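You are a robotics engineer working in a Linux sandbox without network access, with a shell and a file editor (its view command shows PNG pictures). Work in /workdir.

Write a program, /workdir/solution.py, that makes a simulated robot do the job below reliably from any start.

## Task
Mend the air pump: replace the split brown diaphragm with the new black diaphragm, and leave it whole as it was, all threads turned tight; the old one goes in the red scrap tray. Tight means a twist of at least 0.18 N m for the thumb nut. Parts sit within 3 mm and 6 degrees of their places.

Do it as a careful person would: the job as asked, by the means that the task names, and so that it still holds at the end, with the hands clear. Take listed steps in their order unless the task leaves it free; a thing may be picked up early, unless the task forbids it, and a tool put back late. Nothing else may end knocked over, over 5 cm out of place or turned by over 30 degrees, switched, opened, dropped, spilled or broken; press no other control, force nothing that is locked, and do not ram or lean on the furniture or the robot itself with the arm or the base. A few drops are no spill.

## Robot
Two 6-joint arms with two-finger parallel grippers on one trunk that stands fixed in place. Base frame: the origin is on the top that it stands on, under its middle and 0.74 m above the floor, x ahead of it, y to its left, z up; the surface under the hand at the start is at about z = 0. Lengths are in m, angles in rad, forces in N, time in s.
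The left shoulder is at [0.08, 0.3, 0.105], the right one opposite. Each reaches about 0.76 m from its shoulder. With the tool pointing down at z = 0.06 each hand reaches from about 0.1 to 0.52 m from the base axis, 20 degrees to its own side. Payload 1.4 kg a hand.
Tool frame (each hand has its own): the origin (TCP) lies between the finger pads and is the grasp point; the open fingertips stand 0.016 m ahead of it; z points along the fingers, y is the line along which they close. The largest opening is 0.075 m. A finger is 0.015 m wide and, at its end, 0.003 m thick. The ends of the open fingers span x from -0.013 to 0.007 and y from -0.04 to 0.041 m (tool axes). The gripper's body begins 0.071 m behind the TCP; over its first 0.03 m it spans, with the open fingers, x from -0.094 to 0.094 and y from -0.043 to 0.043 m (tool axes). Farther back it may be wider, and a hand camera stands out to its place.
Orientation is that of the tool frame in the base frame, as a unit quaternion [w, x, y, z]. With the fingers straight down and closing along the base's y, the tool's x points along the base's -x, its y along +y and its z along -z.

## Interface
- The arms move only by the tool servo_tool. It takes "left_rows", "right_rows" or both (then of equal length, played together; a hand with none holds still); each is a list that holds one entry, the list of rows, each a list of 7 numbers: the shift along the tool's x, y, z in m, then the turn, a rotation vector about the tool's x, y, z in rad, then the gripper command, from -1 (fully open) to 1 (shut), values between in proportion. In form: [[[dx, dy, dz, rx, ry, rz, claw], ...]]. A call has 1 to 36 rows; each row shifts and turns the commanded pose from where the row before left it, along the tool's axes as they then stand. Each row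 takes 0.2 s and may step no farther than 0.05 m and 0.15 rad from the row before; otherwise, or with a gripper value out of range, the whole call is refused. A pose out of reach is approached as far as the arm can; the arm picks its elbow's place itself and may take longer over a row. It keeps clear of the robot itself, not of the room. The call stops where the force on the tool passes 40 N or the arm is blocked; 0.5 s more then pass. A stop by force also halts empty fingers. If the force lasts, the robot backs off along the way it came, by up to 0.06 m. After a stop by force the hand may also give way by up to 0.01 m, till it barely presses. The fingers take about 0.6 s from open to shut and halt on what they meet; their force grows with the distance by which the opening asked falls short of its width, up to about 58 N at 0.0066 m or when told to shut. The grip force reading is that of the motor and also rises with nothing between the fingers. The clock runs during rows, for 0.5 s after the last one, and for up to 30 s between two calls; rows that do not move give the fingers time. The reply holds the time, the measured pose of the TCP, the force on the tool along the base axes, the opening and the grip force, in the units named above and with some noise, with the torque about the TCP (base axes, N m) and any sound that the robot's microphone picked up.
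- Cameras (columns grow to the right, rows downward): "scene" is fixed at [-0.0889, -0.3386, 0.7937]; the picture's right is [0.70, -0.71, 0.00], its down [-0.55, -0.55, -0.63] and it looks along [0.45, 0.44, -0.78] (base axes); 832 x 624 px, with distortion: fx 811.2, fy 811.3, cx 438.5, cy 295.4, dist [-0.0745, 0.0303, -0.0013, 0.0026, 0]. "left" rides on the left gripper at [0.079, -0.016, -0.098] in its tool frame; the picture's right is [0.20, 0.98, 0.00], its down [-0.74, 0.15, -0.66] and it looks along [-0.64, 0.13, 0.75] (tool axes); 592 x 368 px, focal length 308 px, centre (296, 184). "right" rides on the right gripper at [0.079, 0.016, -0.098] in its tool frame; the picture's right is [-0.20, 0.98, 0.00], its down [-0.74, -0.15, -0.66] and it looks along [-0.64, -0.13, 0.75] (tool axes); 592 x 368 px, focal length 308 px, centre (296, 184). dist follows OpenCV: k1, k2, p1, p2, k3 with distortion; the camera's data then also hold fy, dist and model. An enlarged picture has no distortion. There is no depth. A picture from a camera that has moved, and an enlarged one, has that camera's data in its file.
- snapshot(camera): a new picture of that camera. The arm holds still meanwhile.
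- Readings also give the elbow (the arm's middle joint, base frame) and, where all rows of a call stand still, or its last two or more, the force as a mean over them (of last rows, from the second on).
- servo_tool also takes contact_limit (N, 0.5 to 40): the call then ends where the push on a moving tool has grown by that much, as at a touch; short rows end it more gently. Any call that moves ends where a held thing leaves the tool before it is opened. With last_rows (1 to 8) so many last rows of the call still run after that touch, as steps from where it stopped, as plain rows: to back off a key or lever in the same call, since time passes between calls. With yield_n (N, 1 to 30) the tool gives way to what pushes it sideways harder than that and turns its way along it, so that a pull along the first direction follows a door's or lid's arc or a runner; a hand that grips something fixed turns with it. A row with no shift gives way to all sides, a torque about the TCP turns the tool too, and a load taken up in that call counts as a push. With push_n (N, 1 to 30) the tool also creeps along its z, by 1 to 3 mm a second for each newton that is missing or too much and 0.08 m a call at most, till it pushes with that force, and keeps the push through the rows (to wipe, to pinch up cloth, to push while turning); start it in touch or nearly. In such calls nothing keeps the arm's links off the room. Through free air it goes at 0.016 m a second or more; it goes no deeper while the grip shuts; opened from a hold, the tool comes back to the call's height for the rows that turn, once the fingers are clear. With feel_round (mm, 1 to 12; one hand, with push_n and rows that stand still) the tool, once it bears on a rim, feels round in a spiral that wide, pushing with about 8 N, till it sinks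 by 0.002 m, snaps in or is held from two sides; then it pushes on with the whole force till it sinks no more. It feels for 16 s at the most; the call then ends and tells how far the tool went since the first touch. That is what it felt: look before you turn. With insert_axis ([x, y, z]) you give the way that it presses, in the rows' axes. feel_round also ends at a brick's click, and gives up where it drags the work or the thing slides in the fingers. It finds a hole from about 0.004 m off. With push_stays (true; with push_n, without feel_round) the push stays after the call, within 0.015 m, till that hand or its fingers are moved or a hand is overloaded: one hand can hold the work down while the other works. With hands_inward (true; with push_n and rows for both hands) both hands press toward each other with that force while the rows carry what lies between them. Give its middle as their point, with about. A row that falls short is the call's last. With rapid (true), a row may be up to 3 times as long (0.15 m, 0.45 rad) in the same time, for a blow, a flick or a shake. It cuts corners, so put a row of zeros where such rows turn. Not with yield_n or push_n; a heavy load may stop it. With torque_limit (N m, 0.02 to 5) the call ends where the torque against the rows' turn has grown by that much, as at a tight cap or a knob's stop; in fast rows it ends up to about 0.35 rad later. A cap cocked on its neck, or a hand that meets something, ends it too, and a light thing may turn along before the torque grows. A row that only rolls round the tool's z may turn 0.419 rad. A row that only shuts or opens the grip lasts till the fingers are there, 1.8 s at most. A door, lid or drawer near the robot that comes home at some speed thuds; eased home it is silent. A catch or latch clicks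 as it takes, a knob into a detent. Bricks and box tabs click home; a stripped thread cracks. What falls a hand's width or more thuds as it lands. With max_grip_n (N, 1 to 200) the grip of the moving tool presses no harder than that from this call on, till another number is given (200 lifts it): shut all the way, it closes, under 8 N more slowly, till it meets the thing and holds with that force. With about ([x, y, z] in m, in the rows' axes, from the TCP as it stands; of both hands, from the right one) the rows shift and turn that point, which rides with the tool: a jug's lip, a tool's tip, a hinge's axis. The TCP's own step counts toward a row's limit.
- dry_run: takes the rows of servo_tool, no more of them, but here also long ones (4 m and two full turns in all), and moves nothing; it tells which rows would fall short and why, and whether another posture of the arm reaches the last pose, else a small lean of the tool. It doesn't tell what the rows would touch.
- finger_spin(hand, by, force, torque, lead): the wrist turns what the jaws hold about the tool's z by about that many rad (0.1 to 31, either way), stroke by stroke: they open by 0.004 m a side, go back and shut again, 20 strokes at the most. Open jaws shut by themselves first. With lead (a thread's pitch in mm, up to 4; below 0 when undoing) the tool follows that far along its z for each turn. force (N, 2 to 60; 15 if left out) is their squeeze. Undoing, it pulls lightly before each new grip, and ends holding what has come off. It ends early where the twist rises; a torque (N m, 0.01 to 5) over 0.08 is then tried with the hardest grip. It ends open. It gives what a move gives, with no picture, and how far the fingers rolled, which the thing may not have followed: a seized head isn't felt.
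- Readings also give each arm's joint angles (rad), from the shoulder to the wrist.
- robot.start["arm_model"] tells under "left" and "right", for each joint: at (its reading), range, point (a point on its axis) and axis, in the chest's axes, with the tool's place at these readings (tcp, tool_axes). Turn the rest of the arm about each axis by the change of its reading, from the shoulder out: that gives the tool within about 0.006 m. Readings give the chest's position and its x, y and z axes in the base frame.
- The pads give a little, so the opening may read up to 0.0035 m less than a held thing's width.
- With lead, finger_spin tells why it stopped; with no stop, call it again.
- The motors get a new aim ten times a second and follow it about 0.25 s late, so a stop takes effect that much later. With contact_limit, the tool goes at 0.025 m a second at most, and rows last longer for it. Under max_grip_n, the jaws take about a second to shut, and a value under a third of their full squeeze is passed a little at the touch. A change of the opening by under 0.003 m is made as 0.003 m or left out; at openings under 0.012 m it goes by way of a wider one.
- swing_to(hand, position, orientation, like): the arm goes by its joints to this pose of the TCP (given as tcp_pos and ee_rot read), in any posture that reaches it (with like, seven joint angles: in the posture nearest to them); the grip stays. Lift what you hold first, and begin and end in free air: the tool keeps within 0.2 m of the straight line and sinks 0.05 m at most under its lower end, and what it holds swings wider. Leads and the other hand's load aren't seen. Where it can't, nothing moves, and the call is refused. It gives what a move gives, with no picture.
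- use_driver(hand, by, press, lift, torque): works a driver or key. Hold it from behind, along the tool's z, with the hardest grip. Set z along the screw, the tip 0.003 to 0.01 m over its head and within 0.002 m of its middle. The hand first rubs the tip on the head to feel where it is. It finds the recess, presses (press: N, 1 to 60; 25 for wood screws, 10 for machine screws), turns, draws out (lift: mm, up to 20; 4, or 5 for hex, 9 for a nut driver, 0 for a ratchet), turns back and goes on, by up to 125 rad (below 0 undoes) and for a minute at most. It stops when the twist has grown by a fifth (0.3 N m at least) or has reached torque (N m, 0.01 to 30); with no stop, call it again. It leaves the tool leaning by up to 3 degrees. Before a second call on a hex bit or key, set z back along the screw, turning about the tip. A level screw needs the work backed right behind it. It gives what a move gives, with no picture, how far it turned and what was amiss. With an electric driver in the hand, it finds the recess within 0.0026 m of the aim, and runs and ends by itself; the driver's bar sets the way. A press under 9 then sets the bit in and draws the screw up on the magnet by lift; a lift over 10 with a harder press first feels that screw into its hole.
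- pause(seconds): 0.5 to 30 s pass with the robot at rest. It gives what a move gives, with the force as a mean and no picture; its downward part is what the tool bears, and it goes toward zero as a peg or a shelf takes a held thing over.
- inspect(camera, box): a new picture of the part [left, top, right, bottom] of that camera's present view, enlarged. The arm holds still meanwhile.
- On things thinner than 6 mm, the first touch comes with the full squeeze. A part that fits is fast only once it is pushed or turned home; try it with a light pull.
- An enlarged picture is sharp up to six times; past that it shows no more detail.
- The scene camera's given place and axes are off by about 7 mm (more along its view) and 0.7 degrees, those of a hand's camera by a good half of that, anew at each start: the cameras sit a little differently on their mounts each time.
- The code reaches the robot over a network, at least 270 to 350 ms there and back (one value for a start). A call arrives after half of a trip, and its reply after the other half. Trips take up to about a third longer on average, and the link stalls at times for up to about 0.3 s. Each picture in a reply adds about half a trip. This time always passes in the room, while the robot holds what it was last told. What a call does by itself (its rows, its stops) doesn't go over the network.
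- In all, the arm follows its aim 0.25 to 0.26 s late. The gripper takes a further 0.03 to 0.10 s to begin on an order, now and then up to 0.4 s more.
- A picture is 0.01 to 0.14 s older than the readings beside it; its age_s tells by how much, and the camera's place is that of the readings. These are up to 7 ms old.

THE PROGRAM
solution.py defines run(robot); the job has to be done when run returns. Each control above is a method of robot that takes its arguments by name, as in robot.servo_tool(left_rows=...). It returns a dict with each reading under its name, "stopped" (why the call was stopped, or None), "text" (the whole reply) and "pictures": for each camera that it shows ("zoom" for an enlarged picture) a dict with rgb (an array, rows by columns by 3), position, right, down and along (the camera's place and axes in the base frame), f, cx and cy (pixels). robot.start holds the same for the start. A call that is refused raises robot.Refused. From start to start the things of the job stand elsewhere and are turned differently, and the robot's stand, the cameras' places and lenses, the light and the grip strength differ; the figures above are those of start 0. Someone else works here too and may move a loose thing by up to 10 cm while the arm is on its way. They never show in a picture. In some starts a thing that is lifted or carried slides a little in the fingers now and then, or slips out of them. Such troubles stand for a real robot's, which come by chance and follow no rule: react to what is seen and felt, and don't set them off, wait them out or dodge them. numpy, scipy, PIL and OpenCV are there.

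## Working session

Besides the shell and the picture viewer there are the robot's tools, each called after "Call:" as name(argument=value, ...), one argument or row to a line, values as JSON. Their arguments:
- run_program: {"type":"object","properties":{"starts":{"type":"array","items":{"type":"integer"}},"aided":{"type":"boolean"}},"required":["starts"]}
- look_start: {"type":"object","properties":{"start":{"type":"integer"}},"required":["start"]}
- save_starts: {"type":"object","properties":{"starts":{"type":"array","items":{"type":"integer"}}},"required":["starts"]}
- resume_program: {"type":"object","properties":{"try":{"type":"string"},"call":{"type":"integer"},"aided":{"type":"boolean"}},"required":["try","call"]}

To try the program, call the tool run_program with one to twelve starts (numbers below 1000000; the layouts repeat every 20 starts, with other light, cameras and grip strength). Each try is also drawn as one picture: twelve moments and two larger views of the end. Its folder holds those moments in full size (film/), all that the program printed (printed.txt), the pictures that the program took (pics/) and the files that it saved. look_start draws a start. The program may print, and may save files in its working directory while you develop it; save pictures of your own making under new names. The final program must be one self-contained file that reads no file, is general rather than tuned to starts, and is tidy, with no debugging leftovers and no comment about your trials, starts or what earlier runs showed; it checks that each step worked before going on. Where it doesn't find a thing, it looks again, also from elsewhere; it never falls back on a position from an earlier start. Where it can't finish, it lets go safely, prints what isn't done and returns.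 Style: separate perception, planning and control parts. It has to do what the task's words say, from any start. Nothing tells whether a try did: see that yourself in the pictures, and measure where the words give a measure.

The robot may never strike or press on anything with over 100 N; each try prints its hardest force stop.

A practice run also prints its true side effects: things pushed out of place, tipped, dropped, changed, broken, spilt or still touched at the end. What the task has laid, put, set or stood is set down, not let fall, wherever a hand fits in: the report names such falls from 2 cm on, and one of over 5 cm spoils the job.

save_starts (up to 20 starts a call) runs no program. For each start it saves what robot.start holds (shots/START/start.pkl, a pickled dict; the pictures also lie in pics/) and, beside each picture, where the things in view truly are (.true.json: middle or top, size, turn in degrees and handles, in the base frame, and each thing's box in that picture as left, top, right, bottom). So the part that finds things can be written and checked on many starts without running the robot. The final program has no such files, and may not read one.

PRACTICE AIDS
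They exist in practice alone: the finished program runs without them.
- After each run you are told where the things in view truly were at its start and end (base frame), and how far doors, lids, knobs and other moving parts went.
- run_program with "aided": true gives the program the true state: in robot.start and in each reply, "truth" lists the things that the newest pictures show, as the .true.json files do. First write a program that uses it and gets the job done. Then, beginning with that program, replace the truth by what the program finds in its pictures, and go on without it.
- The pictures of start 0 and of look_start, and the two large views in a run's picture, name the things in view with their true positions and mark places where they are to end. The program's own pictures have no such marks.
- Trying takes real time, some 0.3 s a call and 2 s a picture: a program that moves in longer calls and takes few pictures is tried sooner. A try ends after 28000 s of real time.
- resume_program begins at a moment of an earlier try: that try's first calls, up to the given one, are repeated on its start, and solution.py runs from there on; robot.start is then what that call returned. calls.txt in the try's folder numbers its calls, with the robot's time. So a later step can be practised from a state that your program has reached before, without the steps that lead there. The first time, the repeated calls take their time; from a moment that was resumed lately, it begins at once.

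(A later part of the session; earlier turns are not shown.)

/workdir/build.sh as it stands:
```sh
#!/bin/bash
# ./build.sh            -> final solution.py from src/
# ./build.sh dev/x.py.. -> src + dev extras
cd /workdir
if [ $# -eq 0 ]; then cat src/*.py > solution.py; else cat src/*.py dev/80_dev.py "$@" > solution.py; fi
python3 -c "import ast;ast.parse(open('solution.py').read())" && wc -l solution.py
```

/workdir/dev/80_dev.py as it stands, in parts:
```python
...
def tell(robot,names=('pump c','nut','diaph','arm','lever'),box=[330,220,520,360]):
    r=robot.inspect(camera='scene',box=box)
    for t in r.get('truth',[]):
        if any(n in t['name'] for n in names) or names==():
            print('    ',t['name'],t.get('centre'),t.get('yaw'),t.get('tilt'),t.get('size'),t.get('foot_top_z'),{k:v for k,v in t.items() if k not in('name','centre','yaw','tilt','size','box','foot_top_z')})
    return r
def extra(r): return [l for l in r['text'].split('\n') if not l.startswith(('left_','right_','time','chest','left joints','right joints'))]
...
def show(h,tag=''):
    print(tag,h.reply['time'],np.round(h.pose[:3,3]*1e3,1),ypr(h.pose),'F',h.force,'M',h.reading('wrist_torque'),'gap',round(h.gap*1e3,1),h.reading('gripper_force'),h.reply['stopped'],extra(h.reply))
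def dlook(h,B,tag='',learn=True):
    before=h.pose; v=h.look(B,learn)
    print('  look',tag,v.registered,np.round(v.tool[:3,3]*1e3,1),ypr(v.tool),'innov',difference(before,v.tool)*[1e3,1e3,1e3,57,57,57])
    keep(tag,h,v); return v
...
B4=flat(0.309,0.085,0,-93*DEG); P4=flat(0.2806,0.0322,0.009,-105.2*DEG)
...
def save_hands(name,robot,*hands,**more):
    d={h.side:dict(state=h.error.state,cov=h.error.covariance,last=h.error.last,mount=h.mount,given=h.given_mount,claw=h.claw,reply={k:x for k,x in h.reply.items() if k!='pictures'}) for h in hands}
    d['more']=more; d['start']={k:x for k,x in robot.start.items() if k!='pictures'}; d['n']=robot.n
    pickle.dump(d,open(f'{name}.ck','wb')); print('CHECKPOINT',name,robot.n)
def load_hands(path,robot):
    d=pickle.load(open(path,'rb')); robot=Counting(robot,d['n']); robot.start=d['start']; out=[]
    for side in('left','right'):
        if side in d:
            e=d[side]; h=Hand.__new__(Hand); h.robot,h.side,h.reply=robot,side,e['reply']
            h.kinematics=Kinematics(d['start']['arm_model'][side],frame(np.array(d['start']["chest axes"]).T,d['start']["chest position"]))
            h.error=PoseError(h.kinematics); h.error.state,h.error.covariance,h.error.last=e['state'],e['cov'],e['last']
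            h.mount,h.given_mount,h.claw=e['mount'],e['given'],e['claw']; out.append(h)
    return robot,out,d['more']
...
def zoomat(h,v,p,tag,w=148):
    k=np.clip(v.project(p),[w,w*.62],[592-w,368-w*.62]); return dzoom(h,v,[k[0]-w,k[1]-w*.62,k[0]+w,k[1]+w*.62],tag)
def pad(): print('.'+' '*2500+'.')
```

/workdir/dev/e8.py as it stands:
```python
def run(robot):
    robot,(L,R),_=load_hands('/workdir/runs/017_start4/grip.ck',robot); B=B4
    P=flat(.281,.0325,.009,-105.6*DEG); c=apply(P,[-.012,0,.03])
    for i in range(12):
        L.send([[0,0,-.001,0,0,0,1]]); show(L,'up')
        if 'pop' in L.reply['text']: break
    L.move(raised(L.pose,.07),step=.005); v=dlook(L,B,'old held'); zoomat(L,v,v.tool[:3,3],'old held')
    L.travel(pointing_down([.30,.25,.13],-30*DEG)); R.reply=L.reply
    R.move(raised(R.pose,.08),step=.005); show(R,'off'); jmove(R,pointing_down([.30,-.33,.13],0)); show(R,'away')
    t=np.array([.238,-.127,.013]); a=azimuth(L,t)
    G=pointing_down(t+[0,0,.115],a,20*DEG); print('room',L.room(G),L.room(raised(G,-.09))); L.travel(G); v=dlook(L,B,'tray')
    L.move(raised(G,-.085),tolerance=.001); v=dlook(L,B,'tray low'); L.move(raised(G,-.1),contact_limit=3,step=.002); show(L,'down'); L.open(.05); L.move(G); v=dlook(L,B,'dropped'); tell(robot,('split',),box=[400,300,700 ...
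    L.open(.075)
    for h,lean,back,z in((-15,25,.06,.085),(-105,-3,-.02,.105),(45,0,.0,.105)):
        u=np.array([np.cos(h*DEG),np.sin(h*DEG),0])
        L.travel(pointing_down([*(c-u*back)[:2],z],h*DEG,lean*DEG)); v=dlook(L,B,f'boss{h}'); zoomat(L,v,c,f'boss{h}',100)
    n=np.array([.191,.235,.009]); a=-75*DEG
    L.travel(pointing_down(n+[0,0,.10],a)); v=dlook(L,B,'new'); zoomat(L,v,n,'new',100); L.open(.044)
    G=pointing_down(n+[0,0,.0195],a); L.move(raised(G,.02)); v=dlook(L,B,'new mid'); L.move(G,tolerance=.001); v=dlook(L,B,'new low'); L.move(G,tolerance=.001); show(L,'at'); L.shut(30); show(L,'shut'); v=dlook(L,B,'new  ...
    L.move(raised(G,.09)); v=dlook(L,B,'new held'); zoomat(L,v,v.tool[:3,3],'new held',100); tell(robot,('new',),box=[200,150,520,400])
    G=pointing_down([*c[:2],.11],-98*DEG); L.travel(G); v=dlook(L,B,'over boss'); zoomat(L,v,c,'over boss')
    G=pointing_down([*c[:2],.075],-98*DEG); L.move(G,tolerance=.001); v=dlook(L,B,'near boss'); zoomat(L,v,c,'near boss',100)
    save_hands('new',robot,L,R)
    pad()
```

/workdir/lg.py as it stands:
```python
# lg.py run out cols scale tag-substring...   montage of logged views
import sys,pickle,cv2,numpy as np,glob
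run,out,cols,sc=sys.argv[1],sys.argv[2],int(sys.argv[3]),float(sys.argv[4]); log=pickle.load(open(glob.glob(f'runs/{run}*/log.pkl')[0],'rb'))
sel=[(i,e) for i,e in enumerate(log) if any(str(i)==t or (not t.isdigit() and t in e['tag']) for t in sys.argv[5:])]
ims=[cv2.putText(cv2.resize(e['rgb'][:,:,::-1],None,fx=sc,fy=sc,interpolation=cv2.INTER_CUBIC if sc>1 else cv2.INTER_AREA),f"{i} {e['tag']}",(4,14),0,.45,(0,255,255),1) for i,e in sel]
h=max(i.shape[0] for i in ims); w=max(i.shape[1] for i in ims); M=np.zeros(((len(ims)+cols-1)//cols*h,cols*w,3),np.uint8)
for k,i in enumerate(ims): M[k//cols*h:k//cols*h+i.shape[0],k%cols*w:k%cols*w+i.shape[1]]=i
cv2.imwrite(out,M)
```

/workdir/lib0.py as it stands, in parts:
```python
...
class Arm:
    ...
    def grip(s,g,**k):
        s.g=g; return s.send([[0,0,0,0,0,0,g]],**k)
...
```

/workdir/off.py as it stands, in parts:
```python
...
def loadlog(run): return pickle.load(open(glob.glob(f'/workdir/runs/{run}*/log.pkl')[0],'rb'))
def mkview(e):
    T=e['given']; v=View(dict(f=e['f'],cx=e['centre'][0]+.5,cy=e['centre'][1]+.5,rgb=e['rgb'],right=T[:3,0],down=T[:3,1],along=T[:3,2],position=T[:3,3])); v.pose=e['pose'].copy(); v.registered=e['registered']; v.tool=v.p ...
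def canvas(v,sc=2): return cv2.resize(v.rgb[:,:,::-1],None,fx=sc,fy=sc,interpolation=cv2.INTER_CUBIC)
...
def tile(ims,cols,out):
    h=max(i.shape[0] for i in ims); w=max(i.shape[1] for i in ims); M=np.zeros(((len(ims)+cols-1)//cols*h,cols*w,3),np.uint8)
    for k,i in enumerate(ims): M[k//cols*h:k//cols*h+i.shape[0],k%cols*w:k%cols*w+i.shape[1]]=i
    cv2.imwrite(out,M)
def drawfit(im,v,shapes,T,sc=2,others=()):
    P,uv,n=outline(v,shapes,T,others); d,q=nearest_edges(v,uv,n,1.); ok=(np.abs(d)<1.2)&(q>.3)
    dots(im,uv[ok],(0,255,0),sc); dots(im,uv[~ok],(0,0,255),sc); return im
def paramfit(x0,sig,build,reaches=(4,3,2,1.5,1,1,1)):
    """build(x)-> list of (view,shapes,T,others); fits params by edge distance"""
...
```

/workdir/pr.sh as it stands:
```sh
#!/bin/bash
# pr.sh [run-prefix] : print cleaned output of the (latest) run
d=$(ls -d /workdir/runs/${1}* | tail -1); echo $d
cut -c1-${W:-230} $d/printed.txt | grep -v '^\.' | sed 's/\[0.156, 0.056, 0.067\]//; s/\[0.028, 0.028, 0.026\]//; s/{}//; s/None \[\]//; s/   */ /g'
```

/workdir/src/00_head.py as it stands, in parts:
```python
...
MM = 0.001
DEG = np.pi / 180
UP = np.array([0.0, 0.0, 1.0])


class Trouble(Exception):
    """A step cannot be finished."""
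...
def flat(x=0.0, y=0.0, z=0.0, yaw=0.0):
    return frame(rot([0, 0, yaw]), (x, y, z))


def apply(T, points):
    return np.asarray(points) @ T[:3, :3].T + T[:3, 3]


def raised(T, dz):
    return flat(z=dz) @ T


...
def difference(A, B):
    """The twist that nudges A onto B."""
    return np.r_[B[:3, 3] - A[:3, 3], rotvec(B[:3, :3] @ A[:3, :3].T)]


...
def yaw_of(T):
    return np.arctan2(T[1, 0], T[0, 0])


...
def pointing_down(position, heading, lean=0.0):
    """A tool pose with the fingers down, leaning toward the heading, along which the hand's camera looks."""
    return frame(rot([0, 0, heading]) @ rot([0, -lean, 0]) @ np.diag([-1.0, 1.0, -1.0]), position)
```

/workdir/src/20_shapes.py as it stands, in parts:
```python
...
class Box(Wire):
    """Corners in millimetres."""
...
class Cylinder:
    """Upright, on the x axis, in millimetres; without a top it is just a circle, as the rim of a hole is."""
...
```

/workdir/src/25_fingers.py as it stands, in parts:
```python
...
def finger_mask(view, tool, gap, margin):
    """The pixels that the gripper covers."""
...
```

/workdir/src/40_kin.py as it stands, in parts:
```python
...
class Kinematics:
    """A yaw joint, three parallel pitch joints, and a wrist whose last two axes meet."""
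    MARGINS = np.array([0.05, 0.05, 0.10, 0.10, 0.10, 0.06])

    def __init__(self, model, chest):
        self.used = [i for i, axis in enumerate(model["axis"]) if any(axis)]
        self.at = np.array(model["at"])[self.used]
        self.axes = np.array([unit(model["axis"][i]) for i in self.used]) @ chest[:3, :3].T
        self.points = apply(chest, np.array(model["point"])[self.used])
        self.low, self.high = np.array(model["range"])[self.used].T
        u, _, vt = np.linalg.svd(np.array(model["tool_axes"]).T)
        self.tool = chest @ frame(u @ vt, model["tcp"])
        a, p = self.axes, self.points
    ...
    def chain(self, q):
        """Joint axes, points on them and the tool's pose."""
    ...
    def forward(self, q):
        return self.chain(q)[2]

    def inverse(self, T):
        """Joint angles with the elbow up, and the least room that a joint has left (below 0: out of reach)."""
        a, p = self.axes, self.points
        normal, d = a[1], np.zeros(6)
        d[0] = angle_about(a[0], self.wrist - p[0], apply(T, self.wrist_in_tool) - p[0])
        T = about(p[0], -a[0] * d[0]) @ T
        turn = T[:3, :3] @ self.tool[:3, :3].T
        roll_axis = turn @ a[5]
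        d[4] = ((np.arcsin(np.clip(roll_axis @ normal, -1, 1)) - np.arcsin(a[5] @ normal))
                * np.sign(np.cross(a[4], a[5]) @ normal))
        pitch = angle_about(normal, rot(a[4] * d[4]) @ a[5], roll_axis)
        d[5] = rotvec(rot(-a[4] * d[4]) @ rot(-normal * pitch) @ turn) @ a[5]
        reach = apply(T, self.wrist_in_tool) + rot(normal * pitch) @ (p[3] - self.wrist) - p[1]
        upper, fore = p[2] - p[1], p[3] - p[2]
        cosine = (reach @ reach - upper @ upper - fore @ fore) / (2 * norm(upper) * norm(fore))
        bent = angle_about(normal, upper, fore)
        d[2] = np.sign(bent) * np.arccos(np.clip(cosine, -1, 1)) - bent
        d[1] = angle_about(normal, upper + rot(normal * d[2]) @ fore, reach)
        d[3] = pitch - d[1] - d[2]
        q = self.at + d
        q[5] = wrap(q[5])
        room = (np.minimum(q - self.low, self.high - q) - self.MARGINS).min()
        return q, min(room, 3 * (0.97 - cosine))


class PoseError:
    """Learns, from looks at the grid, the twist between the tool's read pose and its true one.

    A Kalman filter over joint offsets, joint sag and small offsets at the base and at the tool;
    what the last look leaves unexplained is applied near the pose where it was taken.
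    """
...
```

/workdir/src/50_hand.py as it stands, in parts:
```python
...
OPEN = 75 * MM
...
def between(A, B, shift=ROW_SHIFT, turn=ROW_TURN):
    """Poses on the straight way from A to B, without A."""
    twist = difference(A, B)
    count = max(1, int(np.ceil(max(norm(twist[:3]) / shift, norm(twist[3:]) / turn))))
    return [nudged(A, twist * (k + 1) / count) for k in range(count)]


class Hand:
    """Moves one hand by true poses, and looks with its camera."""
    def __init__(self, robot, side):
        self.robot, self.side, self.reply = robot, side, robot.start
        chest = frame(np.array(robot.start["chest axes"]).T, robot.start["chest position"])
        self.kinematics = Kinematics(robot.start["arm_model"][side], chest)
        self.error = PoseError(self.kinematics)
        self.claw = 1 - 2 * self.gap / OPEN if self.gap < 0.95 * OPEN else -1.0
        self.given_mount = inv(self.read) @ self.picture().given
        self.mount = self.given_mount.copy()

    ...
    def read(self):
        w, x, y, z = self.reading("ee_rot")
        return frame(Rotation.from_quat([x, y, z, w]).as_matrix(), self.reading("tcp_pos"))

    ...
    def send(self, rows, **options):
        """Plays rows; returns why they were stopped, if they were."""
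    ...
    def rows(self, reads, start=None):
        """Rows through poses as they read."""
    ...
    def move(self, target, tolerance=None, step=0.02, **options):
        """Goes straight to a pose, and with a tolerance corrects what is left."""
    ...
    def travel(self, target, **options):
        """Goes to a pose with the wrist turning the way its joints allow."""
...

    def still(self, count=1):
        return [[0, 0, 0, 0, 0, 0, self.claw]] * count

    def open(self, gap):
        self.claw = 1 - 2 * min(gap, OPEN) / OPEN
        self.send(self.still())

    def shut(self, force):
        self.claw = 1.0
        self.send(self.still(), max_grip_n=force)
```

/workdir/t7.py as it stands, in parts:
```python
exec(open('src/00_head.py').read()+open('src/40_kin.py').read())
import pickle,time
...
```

View /workdir/v/a.png

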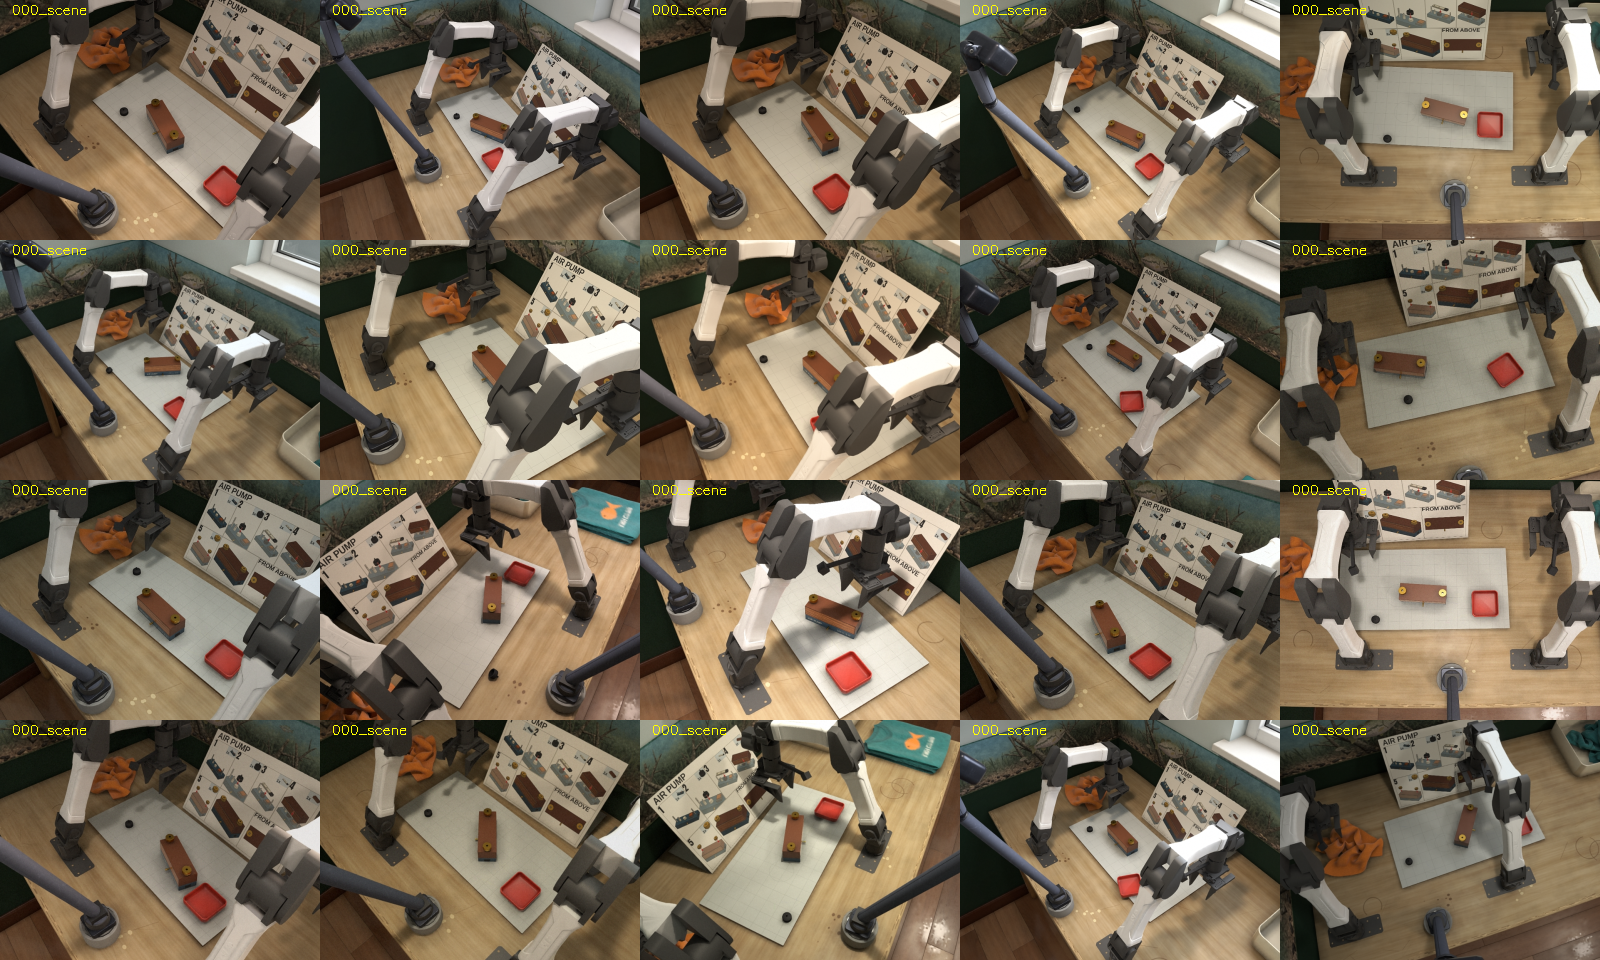

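```bash
cd /workdir; python3 - <<'EOF'
s=open('src/40_kin.py').read()
s=s.replace('''    MARGINS = np.array([0.05, 0.05, 0.10, 0.10, 0.10, 0.06])
''','''    MARGINS = np.array([0.05, 0.05, 0.10, 0.10, 0.10, 0.06])
    STIFFNESS = np.array([80.0, 80, 80, 10, 10, 10])
''')
s=s.replace('''        return q, min(room, 3 * (0.97 - cosine))
''','''        return q, min(room, 3 * (0.97 - cosine))

    def loaded(self, T, force, torque, point):
        """The aim at which the soft joints, with the tool held at T, exert a force at a point and a torque."""
        q = self.inverse(T)[0]
        axes, points, _ = self.chain(q)
        return self.forward(q + (np.cross(axes, apply(T, point) - points) @ force + axes @ torque) / self.STIFFNESS)
''')
open('src/40_kin.py','w').write(s)
s=open('src/50_hand.py').read()
s=s.replace('''    def still(self''','''    def exert(self, force=ZERO, torque=ZERO, point=ZERO, at=None, **options):
        """Loads the joints so that the tool, held where it is or at a read pose, exerts this force and torque."""
        aim = self.kinematics.loaded(self.read if at is None else at, force, torque, point)
        start, self.aim = self.read if self.aim is None else self.aim, aim
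        return self.send(self.rows(between(start, aim, 4 * MM, 0.03), start) + self.still(2), **options)

    def relax(self):
        self.exert()
        self.aim = None

    def still(self''')
s=s.replace("        self.claw = 1 - 2 * self.gap / OPEN if","        self.aim = None\n        self.claw = 1 - 2 * self.gap / OPEN if")
open('src/50_hand.py','w').write(s)
s=open('src/00_head.py').read()
s=s.replace("UP = np.array([0.0, 0.0, 1.0])\n","UP = np.array([0.0, 0.0, 1.0])\nZERO = np.zeros(3)\n")
open('src/00_head.py','w').write(s)
s=open('dev/80_dev.py').read()
s=s.replace("h.mount,h.given_mount,h.claw=e['mount'],e['given'],e['claw'];","h.mount,h.given_mount,h.claw,h.aim=e['mount'],e['given'],e['claw'],None;")
s+='''def chk(h,T,tol=.008):
    d=difference(h.pose,T)
    if norm(d[:3])>tol: show(h,'NOT THERE'); pad(); raise Trouble(str(d))
def go(h,T,**o): h.move(T,**o); chk(h,T)
def trav(h,T): h.travel(T); chk(h,T,.012)
'''
open('dev/80_dev.py','w').write(s)
s=open('dev/e8.py').read()
a=s.index("    for i in range(12)"); b=s.index("    L.move(raised(L.pose,.07)")
s=s[:a]+s[b:]
s=s.replace("017_start4/grip.ck","020_start4/popped.ck").replace("L.move(raised(L.pose,.07),step=.005)","go(L,raised(L.pose,.055),step=.005)").replace("L.travel(","trav(L,").replace("R.move(raised(R.pose,.08),step=.005)","go(R,raised(R.pose,.08),step=.01)")
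s=s.replace("L.move(raised(G,-.1),contact_limit=3,step=.002)","L.move(raised(G,-.105),step=.003)")
open('dev/e8.py','w').write(s)
EOF
./build.sh dev/e8.py
```

```text
858 solution.py
```

Call:
resume_program(
  try="020_start4",
  call=319,
  aided=true,
)

```text
start 4: the program ran to its end; ended at 663 s after 51 calls; force stops 0; side effects: ap new is still touched; picture: runs/021_start4/film.png
truly, at the start (base frame, m): air pump chassis middle [0.281, 0.032, 0.043], turned -105.0 degrees; air pump cover middle [0.281, 0.032, 0.049], turned -105.0 degrees; new black diaphragm middle [0.191, 0.235, 0.022], turned -74.0 degrees; thumb nut middle [0.298, 0.095, 0.075], turned -105.0 degrees; thumb nut middle [0.264, -0.032, 0.075], turned -105.0 degrees; scrap top [0.238, -0.127, 0.013], turned -93.0 degrees; grey project board middle [0.309, 0.085, 0.005], turned -93.0 degrees; red scrap tray middle [0.238, -0.127, 0.02], turned -93.0 degrees; air pump leaflet middle [0.583, 0.093, 0.133], turned -90.0 degrees; orange towel middle [0.389, 0.569, 0.022], its own corners [[0.479, 0.58, 0.003], [0.396, 0.669, 0.003], [0.305, 0.68, 0.022], [0.308, 0.441, 0.005]], 30% lying open; cream laundry basket middle [0.54, -0.635, 0.045], turned 90.0 degrees; teal t-shirt middle [0.544, -0.658, 0.046], its own corners (two of the hem, then the upper outer ends) [[0.662, -0.655, 0.007], [0.533, -0.676, 0.005], [0.63, -0.528, 0.006], [0.622, -0.722, 0.005]], the middle of its top edge [0.428, -0.627, 0.007], 13% lying open
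truly, at the end (base frame, m): air pump chassis middle [0.281, 0.032, 0.043], turned -106.0 degrees; air pump cover middle [0.401, 0.17, 0.027], turned -90.0 degrees; new black diaphragm middle [0.285, 0.044, 0.069], turned -97.0 degrees; thumb nut middle [0.331, 0.209, 0.017], turned 88.0 degrees; thumb nut middle [0.332, 0.279, 0.017], turned 116.0 degrees; split brown diaphragm middle [0.241, -0.133, 0.026], turned -80.0 degrees; scrap top [0.238, -0.127, 0.013], turned -93.0 degrees; grey project board middle [0.309, 0.084, 0.005], turned -93.0 degrees; red scrap tray middle [0.238, -0.127, 0.02], turned -93.0 degrees; air pump leaflet middle [0.583, 0.093, 0.133], turned -90.0 degrees; folded teal t-shirt middle [0.146, -0.664, 0.009], turned -91.0 degrees; folded teal t-shirt middle [0.129, -0.669, 0.029], turned -89.0 degrees; cream laundry basket middle [0.54, -0.635, 0.045], turned 90.0 degrees; teal t-shirt middle [0.544, -0.658, 0.046], its own corners (two of the hem, then the upper outer ends) [[0.662, -0.655, 0.007], [0.533, -0.676, 0.005], [0.63, -0.528, 0.006], [0.622, -0.722, 0.005]], the middle of its top edge [0.428, -0.627, 0.007], 13% lying open
                                                                                                                                                                                                                                                                                                                                                                                                                                                                                                                                                                                                                                                                                                                                                                                                                                                                                                                                                                                                                                                                                                                                                                                                                                                           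                                                                                                                                                                                                                                                                                                                                                                                                                                                                                                                                                                                                                                                                                                                                                                                                                                                                                                                                                                                                                                                                                                                                                                                                                                                                                                                                       .
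```

```bash
cd /workdir; ./pr.sh; python3 lg.py 021 v/a.png 4 0.67 held tray dropped boss new
```

```text
/workdir/runs/021_start4
 look old held True [287.2 46.1 125.3] [-98.7 0.4 1.5] innov [ 0.88 -0.07 -0.02 0.05 -0.16 0.06]
off 595.3 [258.6 71.2 124.4] [ 78. -15.8 -53.2] F [ 0.1 -0.9 0.3] M [0.02 0.04 0.03] gap 0.0 42.9 
away 600.5 [ 301.3 -331.2 133. ] [ 0.3 -0.6 0. ] F [2.5 0.2 0.1] M [-0.04 -0.03 0.01] gap 0.0 43.2 
room 0.1979520498562802 0.5672395692022814
 look tray True [ 240.5 -124.9 128.1] [-67. -19.8 0.7] innov [ 1.3 0.05 -0.52 0.25 -0.47 0.17]
 look tray low True [ 238.2 -126.3 42.6] [-67.5 -19.8 0.1] innov [ 0.18 0.82 0.01 0.24 -0.06 -0.08]
down 612.4 [ 238. -128. 36.2] [-67.4 -21. 0. ] F [ 0.8 -0.3 5. ] M [ 0.08 0.07 -0.02] gap 26.4 35.3 
 look dropped True [ 238.1 -126.4 114.2] [-67.3 -19.7 0.1] innov [-0.96 0.36 -0.18 0.07 -0.22 -0. ]
 split brown diaphragm [0.241, -0.133, 0.026] -80.0 0 [0.013, 0.039] 
 look boss-15 True [225.2 59.2 83.9] [-15.4 -24.7 -0.1] innov [-1.94 1.36 -0.39 -0.09 0.44 -0.14]
 look boss-105 True [280.3 27.5 106.1] [-104.2 2.9 -0.1] innov [ 1.38 0.95 -0.36 0.1 -0.07 0.25]
 look boss45 True [283.4 45.1 102.4] [44.3 -0.2 0.2] innov [-1.03 0.26 -0.43 0.01 0.05 -0.25]
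 look new True [191.3 233.7 109.7] [-74.4 0.1 0.3] innov [ 0.37 0.99 -0.13 0.12 0.14 0.27]
 look new mid True [190.5 235.9 48.8] [-74.8 0.2 0.2] innov [ 0.17 1.08 -0.17 0.05 -0.06 -0.11]
 look new low True [191.2 235.7 29.1] [-75.1 0.1 0.2] innov [ 0.54 1.4 0.26 0.09 -0.08 0.17]
at 648.1 [191.2 235.2 27.8] [-75. 0. -0.2] F [-0.2 -0.8 -0.3] M [-0.02 -0.01 -0.03] gap 44.0 0.2 
shut 650.5 [190.9 235.4 27.9] [-75. 0. -0.2] F [-0.9 -0.5 0.4] M [ 0.01 -0.04 0. ] gap 13.6 24.3 
 look new gripped True [191.1 235.6 28.5] [-75.2 0.1 -0.2] innov [ 0.18 0.21 0.57 0.03 0.04 -0.27]
 look new held True [190.6 234.3 117.4] [-74.9 0.4 0.1] innov [ 0.56 -0.6 -0.09 0.31 -0.14 -0.07]
 new black diaphragm [0.191, 0.235, 0.112] -74.0 0 [0.099, 0.125] 
 look over boss True [284.7 46. 112.5] [-97.5 -0.2 0.6] innov [ 1.7 1.14 0.05 -0.07 -0.31 0.17]
 look near boss True [284.9 44.1 74.5] [-98.4 0.2 -0. ] innov [ 0.16 0.23 -0.12 0.19 -0.12 -0.22]
CHECKPOINT new 370
```

View /workdir/v/a.png

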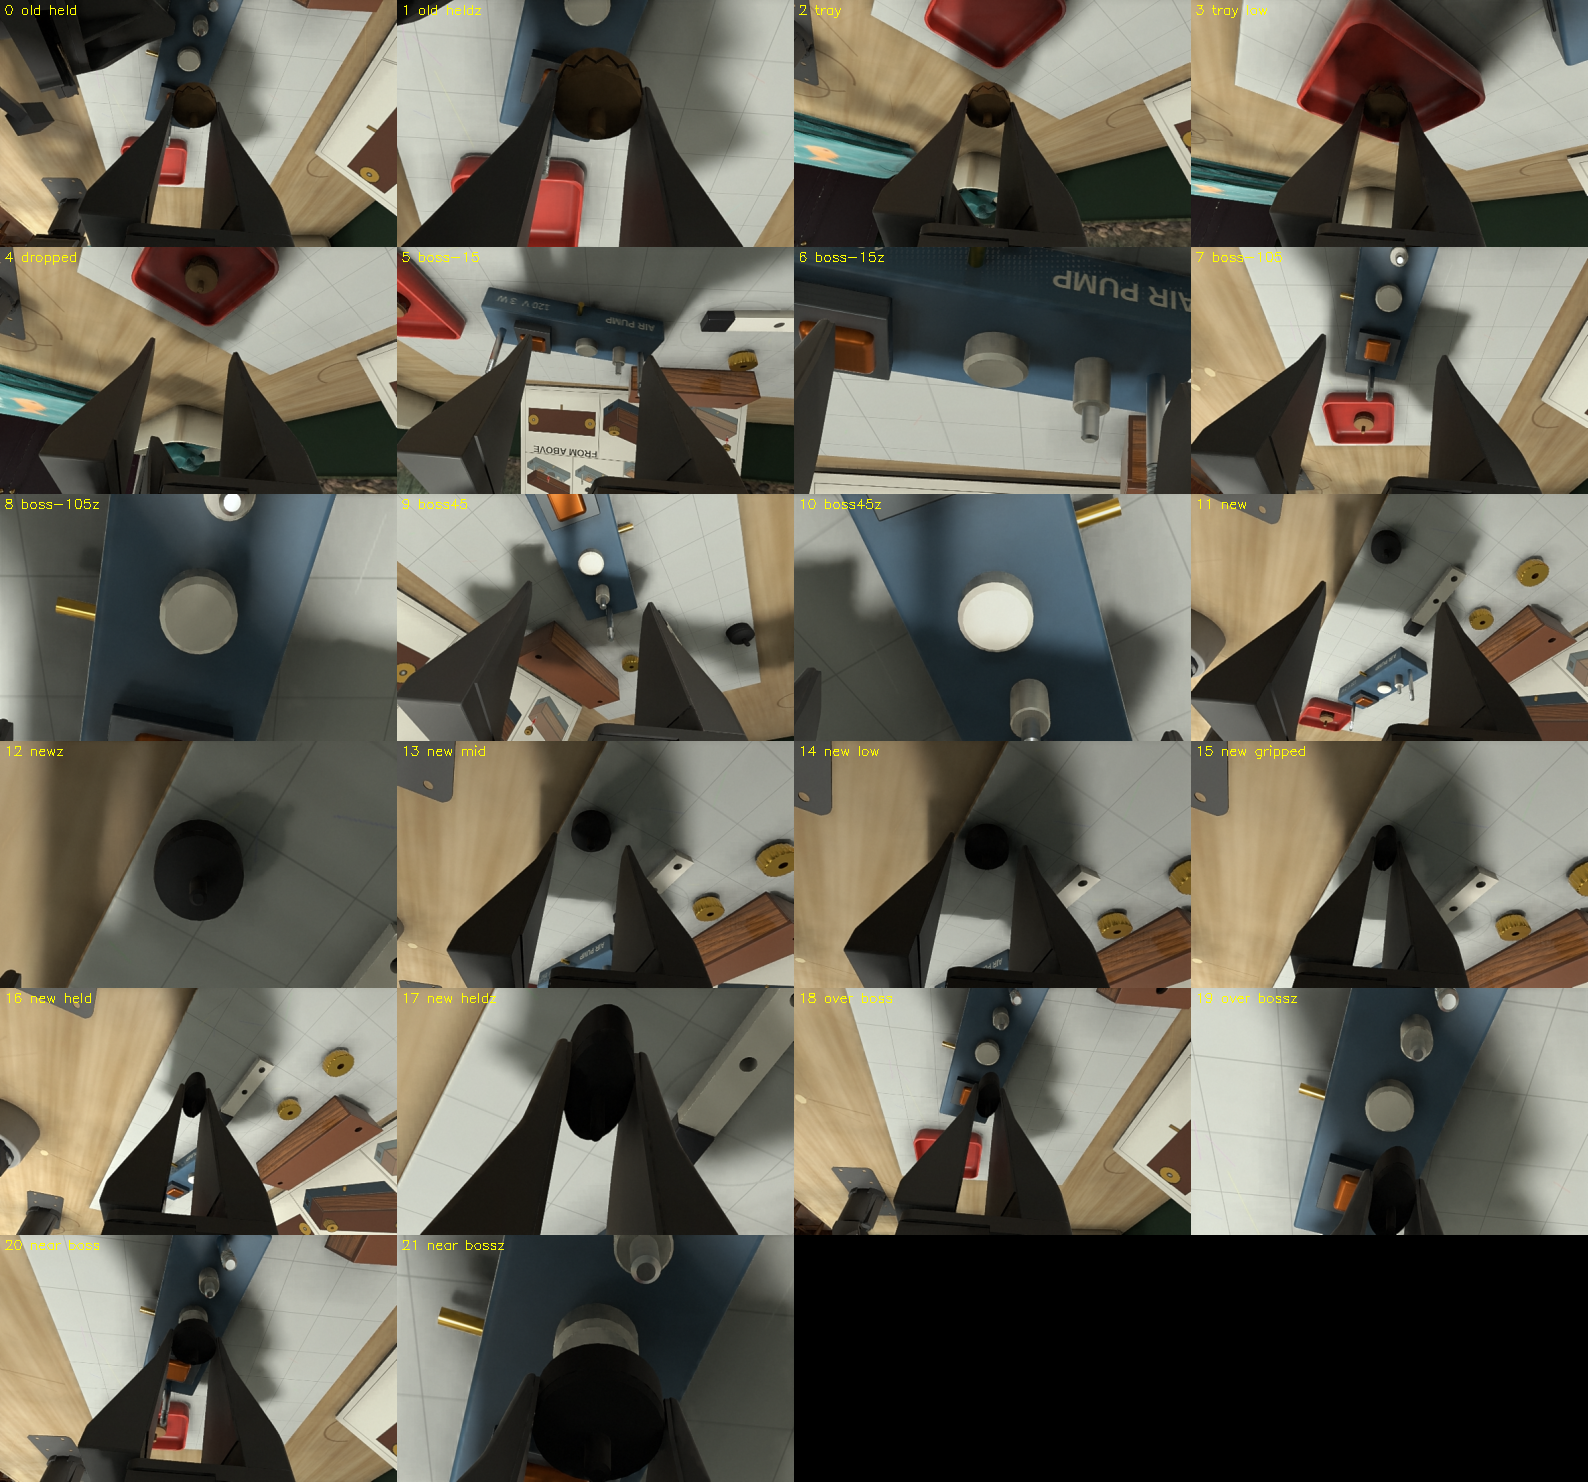

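```bash
cd /workdir
cat > t18.py <<'EOF'
exec(open('off.py').read())
log=loadlog('021')
for i,e in enumerate(log): print(i,e['tag'],e['reply']['left_finger_gap'],e['reply']['left_gripper_force'],end=' | ')
V=[mkview(log[i]) for i in(5,6,7,8,9,10,18,19)]
for v,i in zip(V,(5,6,7,8,9,10,18,19)):
    t=mkview(log[i-(1 if log[i]['tag'].endswith('z') else 0)]).tool; v.covered=finger_mask(v,t,log[i]['reply']['left_finger_gap'],4)
def shapes(x): return [Box((-78,-28,0),(78,28,x[3])),Cylinder(x[4],x[5],22,x[6]),Cylinder(x[4],x[7],x[6],x[8]),Cylinder(-66,3,22,67),Cylinder(66,3,22,67),Cylinder(x[9],x[10],22,x[11]),Cylinder(x[9],x[12],x[11],x[13]),Box((22,-19,22),(52,19,30))]
def build(x): return [(v,shapes(x),flat(.281+x[0]*MM,.032+x[1]*MM,.009,(-105.7+x[2])*DEG),()) for v in V]
x,s=paramfit([0,0,0,21.5,-12,10.5,29,9.2,31,-44,6,38,3,49],[2,2,1,1,1,1,1,1,1,1,.5,1,.5,1],build); print(x,s,sep='\n')
tile([drawfit(canvas(v,1.3),v,sh,T,1.3) for v,sh,T,_ in build(x)[1::2]],2,'v/a.png')
EOF
python3 t18.py
```

```text
0 old held 0.0264 35.9 | 1 old heldz 0.0264 35.9 | 2 tray 0.0264 35.5 | 3 tray low 0.0264 35.4 | 4 dropped 0.0505 0.1 | 5 boss-15 0.075 0.1 | 6 boss-15z 0.075 0.1 | 7 boss-105 0.075 0.0 | 8 boss-105z 0.075 0.0 | 9 boss45 0.075 0.0 | 10 boss45z 0.075 0.0 | 11 new 0.075 0.0 | 12 newz 0.075 0.0 | 13 new mid 0.044 0.0 | 14 new low 0.044 0.1 | 15 new gripped 0.0136 24.3 | 16 new held 0.0133 26.1 | 17 new heldz 0.0133 26.1 | 18 over boss 0.0133 26.5 | 19 over bossz 0.0133 26.5 | 20 near boss 0.027 30.3 | 21 near bossz 0.027 30.3 | [ -0.24   0.82   0.26  21.02 -11.99  10.58  29.38   9.18  31.32 -44.1    6.08  37.56   2.8   49.28]
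[0.02 0.03 0.03 0.05 0.04 0.03 0.1  0.05 0.09 0.05 0.03 0.09 0.06 0.29]
```

View /workdir/v/a.png

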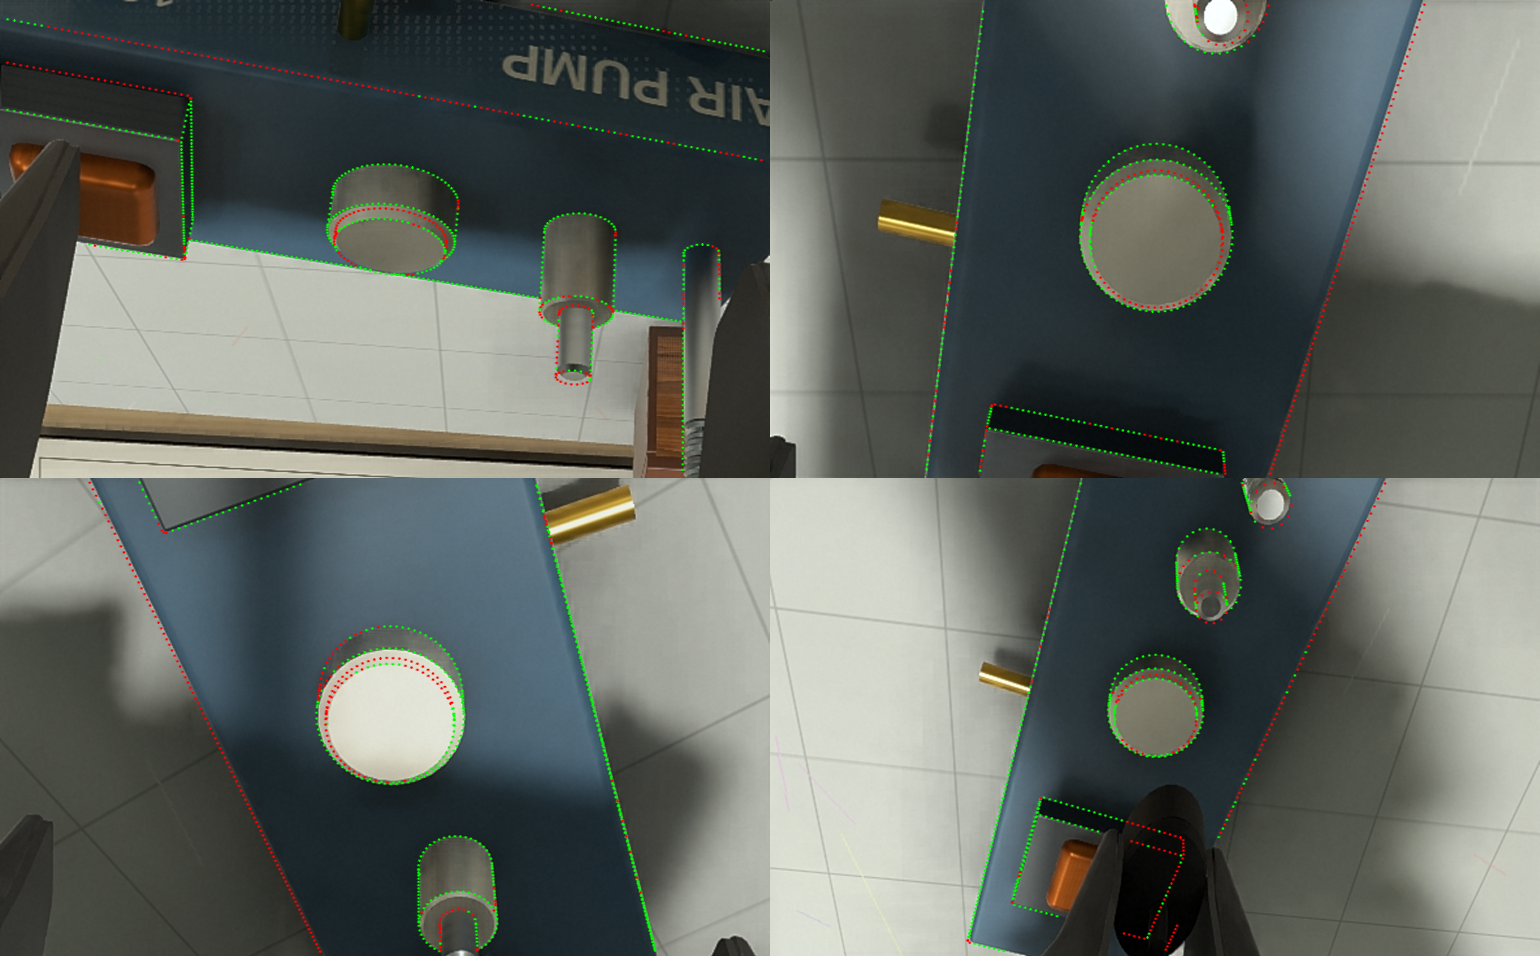

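```bash
cd /workdir
cat > dev/e11.py <<'EOF'
def run(robot):
    robot,(L,R),_=load_hands('/workdir/runs/021_start4/new.ck',robot); B=B4
    P=flat(.2808,.0328,.009,-105.45*DEG); c=apply(P,[-.012,0,0]); tip=np.array([0,0,.019])
    for dx,dy in((4,0),(2.5,0),(0,-3),(0,0)):
        G=pointing_down([c[0]+dx*MM,c[1]+dy*MM,.062],-98*DEG); go(L,G,tolerance=.0006); dlook(L,B,f'pre{dx}{dy}'); go(L,G,tolerance=.0006); show(L,f'=== {dx} {dy}')
        L.move(raised(G,-.003))
        for f in(2,4,4):
            L.exert(-f*UP,point=tip); show(L,f'F{f}')
        tell(robot,('chassis','new'))
        if dx or dy: L.relax(); go(L,raised(G,.004))
    for f in(6,8,10,12,15,18,21,25):
        L.exert(-f*UP,point=tip); show(L,f'F{f}')
        if extra(L.reply): tell(robot,('chassis','new'))
    tell(robot,('chassis','new'))
    L.relax(); show(L,'relaxed'); v=dlook(L,B,'seated'); L.open(.045); go(L,raised(G,.045)); v=dlook(L,B,'new on'); zoomat(L,v,c+[0,0,.03],'new on',100); tell(robot,('chassis','new'))
    Lv=flat(.269,.197,.009,-90*DEG); L.open(.034)
    G=pointing_down(apply(Lv,[.015,0,.10]),-90*DEG); trav(L,G); v=dlook(L,B,'lever'); zoomat(L,v,Lv[:3,3],'lever')
    G=pointing_down(apply(Lv,[.015,0,.05]),-90*DEG); go(L,G); v=dlook(L,B,'lever'); 
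    G=pointing_down(apply(Lv,[.015,0,.0175]),-90*DEG); go(L,G,tolerance=.001); v=dlook(L,B,'lever low');go(L,G,tolerance=.001); L.shut(20); show(L,'shut'); v=dlook(L,B,'lever gripped')
    go(L,raised(G,.09)); v=dlook(L,B,'lever held'); tell(robot,('arm',),box=[200,150,520,400])
    G=pointing_down(apply(P,[.012,0,.10]),yaw_of(P)); trav(L,G); v=dlook(L,B,'lever over')
    G=pointing_down(apply(P,[.012,0,.073]),yaw_of(P)); go(L,G,tolerance=.001); v=dlook(L,B,'lever near'); zoomat(L,v,apply(P,[-.028,0,.05]),'lever near'); tell(robot,('arm',))
    save_hands('lever',robot,L,R)
    pad()
EOF
./build.sh dev/e11.py
```

```text
861 solution.py
```

Call:
resume_program(
  try="021_start4",
  call=370,
  aided=true,
)

```text
start 4: the program crashed; ended at 720 s after 48 calls; force stops 0; side effects: ap new is still touched; picture: runs/022_start4/film.png
truly, at the start (base frame, m): air pump chassis middle [0.281, 0.032, 0.043], turned -105.0 degrees; air pump cover middle [0.281, 0.032, 0.049], turned -105.0 degrees; new black diaphragm middle [0.191, 0.235, 0.022], turned -74.0 degrees; thumb nut middle [0.298, 0.095, 0.075], turned -105.0 degrees; thumb nut middle [0.264, -0.032, 0.075], turned -105.0 degrees; scrap top [0.238, -0.127, 0.013], turned -93.0 degrees; grey project board middle [0.309, 0.085, 0.005], turned -93.0 degrees; red scrap tray middle [0.238, -0.127, 0.02], turned -93.0 degrees; air pump leaflet middle [0.583, 0.093, 0.133], turned -90.0 degrees; orange towel middle [0.389, 0.569, 0.022], its own corners [[0.479, 0.58, 0.003], [0.396, 0.669, 0.003], [0.305, 0.68, 0.022], [0.308, 0.441, 0.005]], 30% lying open; cream laundry basket middle [0.54, -0.635, 0.045], turned 90.0 degrees; teal t-shirt middle [0.544, -0.658, 0.046], its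 own corners (two of the hem, then the upper outer ends) [[0.662, -0.655, 0.007], [0.533, -0.676, 0.005], [0.63, -0.528, 0.006], [0.622, -0.722, 0.005]], the middle of its top edge [0.428, -0.627, 0.007], 13% lying open
truly, at the end (base frame, m): air pump chassis middle [0.28, 0.032, 0.043], turned -105.0 degrees; air pump cover middle [0.401, 0.169, 0.027], turned -90.0 degrees; new black diaphragm middle [0.283, 0.037, 0.048], turned -97.0 degrees; thumb nut middle [0.331, 0.209, 0.017], turned 88.0 degrees; thumb nut middle [0.332, 0.279, 0.017], turned 116.0 degrees; split brown diaphragm middle [0.242, -0.13, 0.026], turned -80.0 degrees; scrap top [0.238, -0.127, 0.013], turned -93.0 degrees; grey project board middle [0.309, 0.084, 0.005], turned -93.0 degrees; red scrap tray middle [0.238, -0.127, 0.02], turned -93.0 degrees; air pump leaflet middle [0.583, 0.093, 0.133], turned -90.0 degrees; folded teal t-shirt middle [0.146, -0.664, 0.009], turned -91.0 degrees; folded teal t-shirt middle [0.129, -0.669, 0.029], turned -89.0 degrees; cream laundry basket middle [0.54, -0.635, 0.045], turned 90.0 degrees; teal t-shirt middle [0.544, -0.658, 0.046], its own corners (two of the hem, then the upper outer ends) [[0.662, -0.655, 0.007], [0.533, -0.676, 0.005], [0.63, -0.528, 0.006], [0.622, -0.722, 0.005]], the middle of its top edge [0.428, -0.627, 0.007], 13% lying open
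                                                                                                                                                                                                                                                                                                                                                                                                                                                                                                                                                                                                                                                                                                                                                                                                                                                                                                                                                                                                                                                                                                                                                                                                                                                                                                                                                                                                                                                                                                                                                                                                                                                                                                                                                                                                        .
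Traceback (most recent call last):
  File "solution.py", line 847, in run
    if dx or dy: L.relax(); go(L,raised(G,.004))
                            ~~^^^^^^^^^^^^^^^^^^
  File "solution.py", line 836, in go
    def go(h,T,**o): h.move(T,**o); chk(h,T)
                                    ~~~^^^^^
  File "solution.py", line 835, in chk
    if norm(d[:3])>tol: show(h,'NOT THERE'); pad(); raise Trouble(str(d))
                                                    ^^^^^^^^^^^^^^^^^^^^^
<run_path>.Trouble: [ 0.    0.    0.01  0.01 -0.01 -0.  ]
```

```bash
cd /workdir; ./pr.sh; python3 lg.py 022 v/a.png 4 0.67 seated new lever
```

```text
/workdir/runs/022_start4
 look pre40 True [289.6 45. 62.7] [-97.9 0.1 0.2] innov [ 0.87 0.78 -0.37 -0.03 -0.03 0.13]
=== 4 0 672.4 [288.2 44.2 62.8] [-98.1 -0. 0.2] F [ 2.2 -1.8 3.9] M [-0.03 0.11 -0.03] gap 27.0 31.0 
F2 675.1 [287.9 44.1 62.5] [-98. -0.1 0.3] F [-0.1 0.8 7. ] M [-0.08 0.13 -0.02] gap 27.0 30.6 
F4 676.8 [288.2 44.5 62.3] [-97.9 -0.1 0.3] F [-0.4 -0.8 9.4] M [-0.06 0.13 0.01] gap 27.0 30.4 
F4 678.3 [288.2 44.5 62.3] [-97.9 -0.1 0.3] F [ 0.9 -0.9 10.1] M [-0.01 0.1 0.07] gap 27.0 30.2 
 air pump chassis [0.281, 0.032, 0.043] -106.0 0 [0.009, 0.076] 
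 new black diaphragm [0.29, 0.045, 0.053] -97.0 0 [0.04, 0.066] 
 look pre2.50 True [289.3 45.3 62.8] [-97.8 -0.1 0.7] innov [ 1.7 1.44 0.14 0.14 -0.28 0.14]
=== 2.5 0 691.3 [287.5 44.5 62.7] [-98. 0. 0.2] F [ 2. -1.3 6.6] M [ 0.02 -0.01 -0.02] gap 27.0 29.9 
F2 694.0 [287.1 44.4 62.5] [-98.2 -0.4 0.5] F [ 2.3 -1.1 9.9] M [ 0. 0.03 -0.02] gap 27.0 30.6 
F4 695.6 [286.7 44.3 62. ] [-98.2 -0.4 0.5] F [ 2. -1.3 12.7] M [ 0.05 0.03 -0.07] gap 27.0 30.7 
F4 697.1 [286.5 44.3 61.9] [-98.1 -0.5 0.7] F [ 1.5 -1.3 12.5] M [ 0.01 0.04 -0.04] gap 27.0 30.6 
 air pump chassis [0.281, 0.032, 0.043] -106.0 0 [0.009, 0.076] 
 new black diaphragm [0.289, 0.045, 0.053] -97.0 0 [0.04, 0.066] 
 look pre0-3 True [287. 44.1 62.6] [-98. 0.8 0.4] innov [ 2.4 1.07 0.15 0.19 -0.3 0.11]
=== 0 -3 710.1 [284.3 42.1 62.4] [-97.9 0.3 -0. ] F [4.1 2.9 7.8] M [ 0.05 -0.05 -0.08] gap 27.0 30.7 
F2 712.8 [281.6 38.5 57.9] [-98. -0.7 -0.3] F [4.1 0.9 9.7] M [ 0.04 -0.05 -0.04] gap 27.0 31.0 
F4 714.5 [281.3 38.4 57.7] [-98. -0.7 -0.2] F [3.2 2.9 8.7] M [-0.02 -0.05 -0.09] gap 27.0 30.7 
F4 716.0 [281.3 38.4 57.7] [-98. -0.7 -0.2] F [3.1 2.8 9.3] M [-0.01 -0.1 -0.1 ] gap 27.0 30.5 
 air pump chassis [0.28, 0.032, 0.043] -105.0 0 [0.009, 0.076] 
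 new black diaphragm [0.283, 0.037, 0.048] -97.0 23 [0.031, 0.066] 
NOT THERE 719.6 [281.4 38.9 58.2] [-98. -0.7 -0.3] F [0.1 5.6 1.7] M [ 0.02 0. -0.08] gap 27.0 30.7 
Traceback (most recent call last):
 File "solution.py", line 847, in run
 if dx or dy: L.relax(); go(L,raised(G,.004))
 ~~^^^^^^^^^^^^^^^^^^
 File "solution.py", line 836, in go
 def go(h,T,**o): h.move(T,**o); chk(h,T)
 ~~~^^^^^
 File "solution.py", line 835, in chk
 if norm(d[:3])>tol: show(h,'NOT THERE'); pad(); raise Trouble(str(d))
 ^^^^^^^^^^^^^^^^^^^^^
<run_path>.Trouble: [ 0. 0. 0.01 0.01 -0.01 -0. ]Traceback (most recent call last):
  File "/workdir/lg.py", line 6, in <module>
    h=max(i.shape[0] for i in ims); w=max(i.shape[1] for i in ims); M=np.zeros(((len(ims)+cols-1)//cols*h,cols*w,3),np.uint8)
ValueError: max() iterable argument is empty
```

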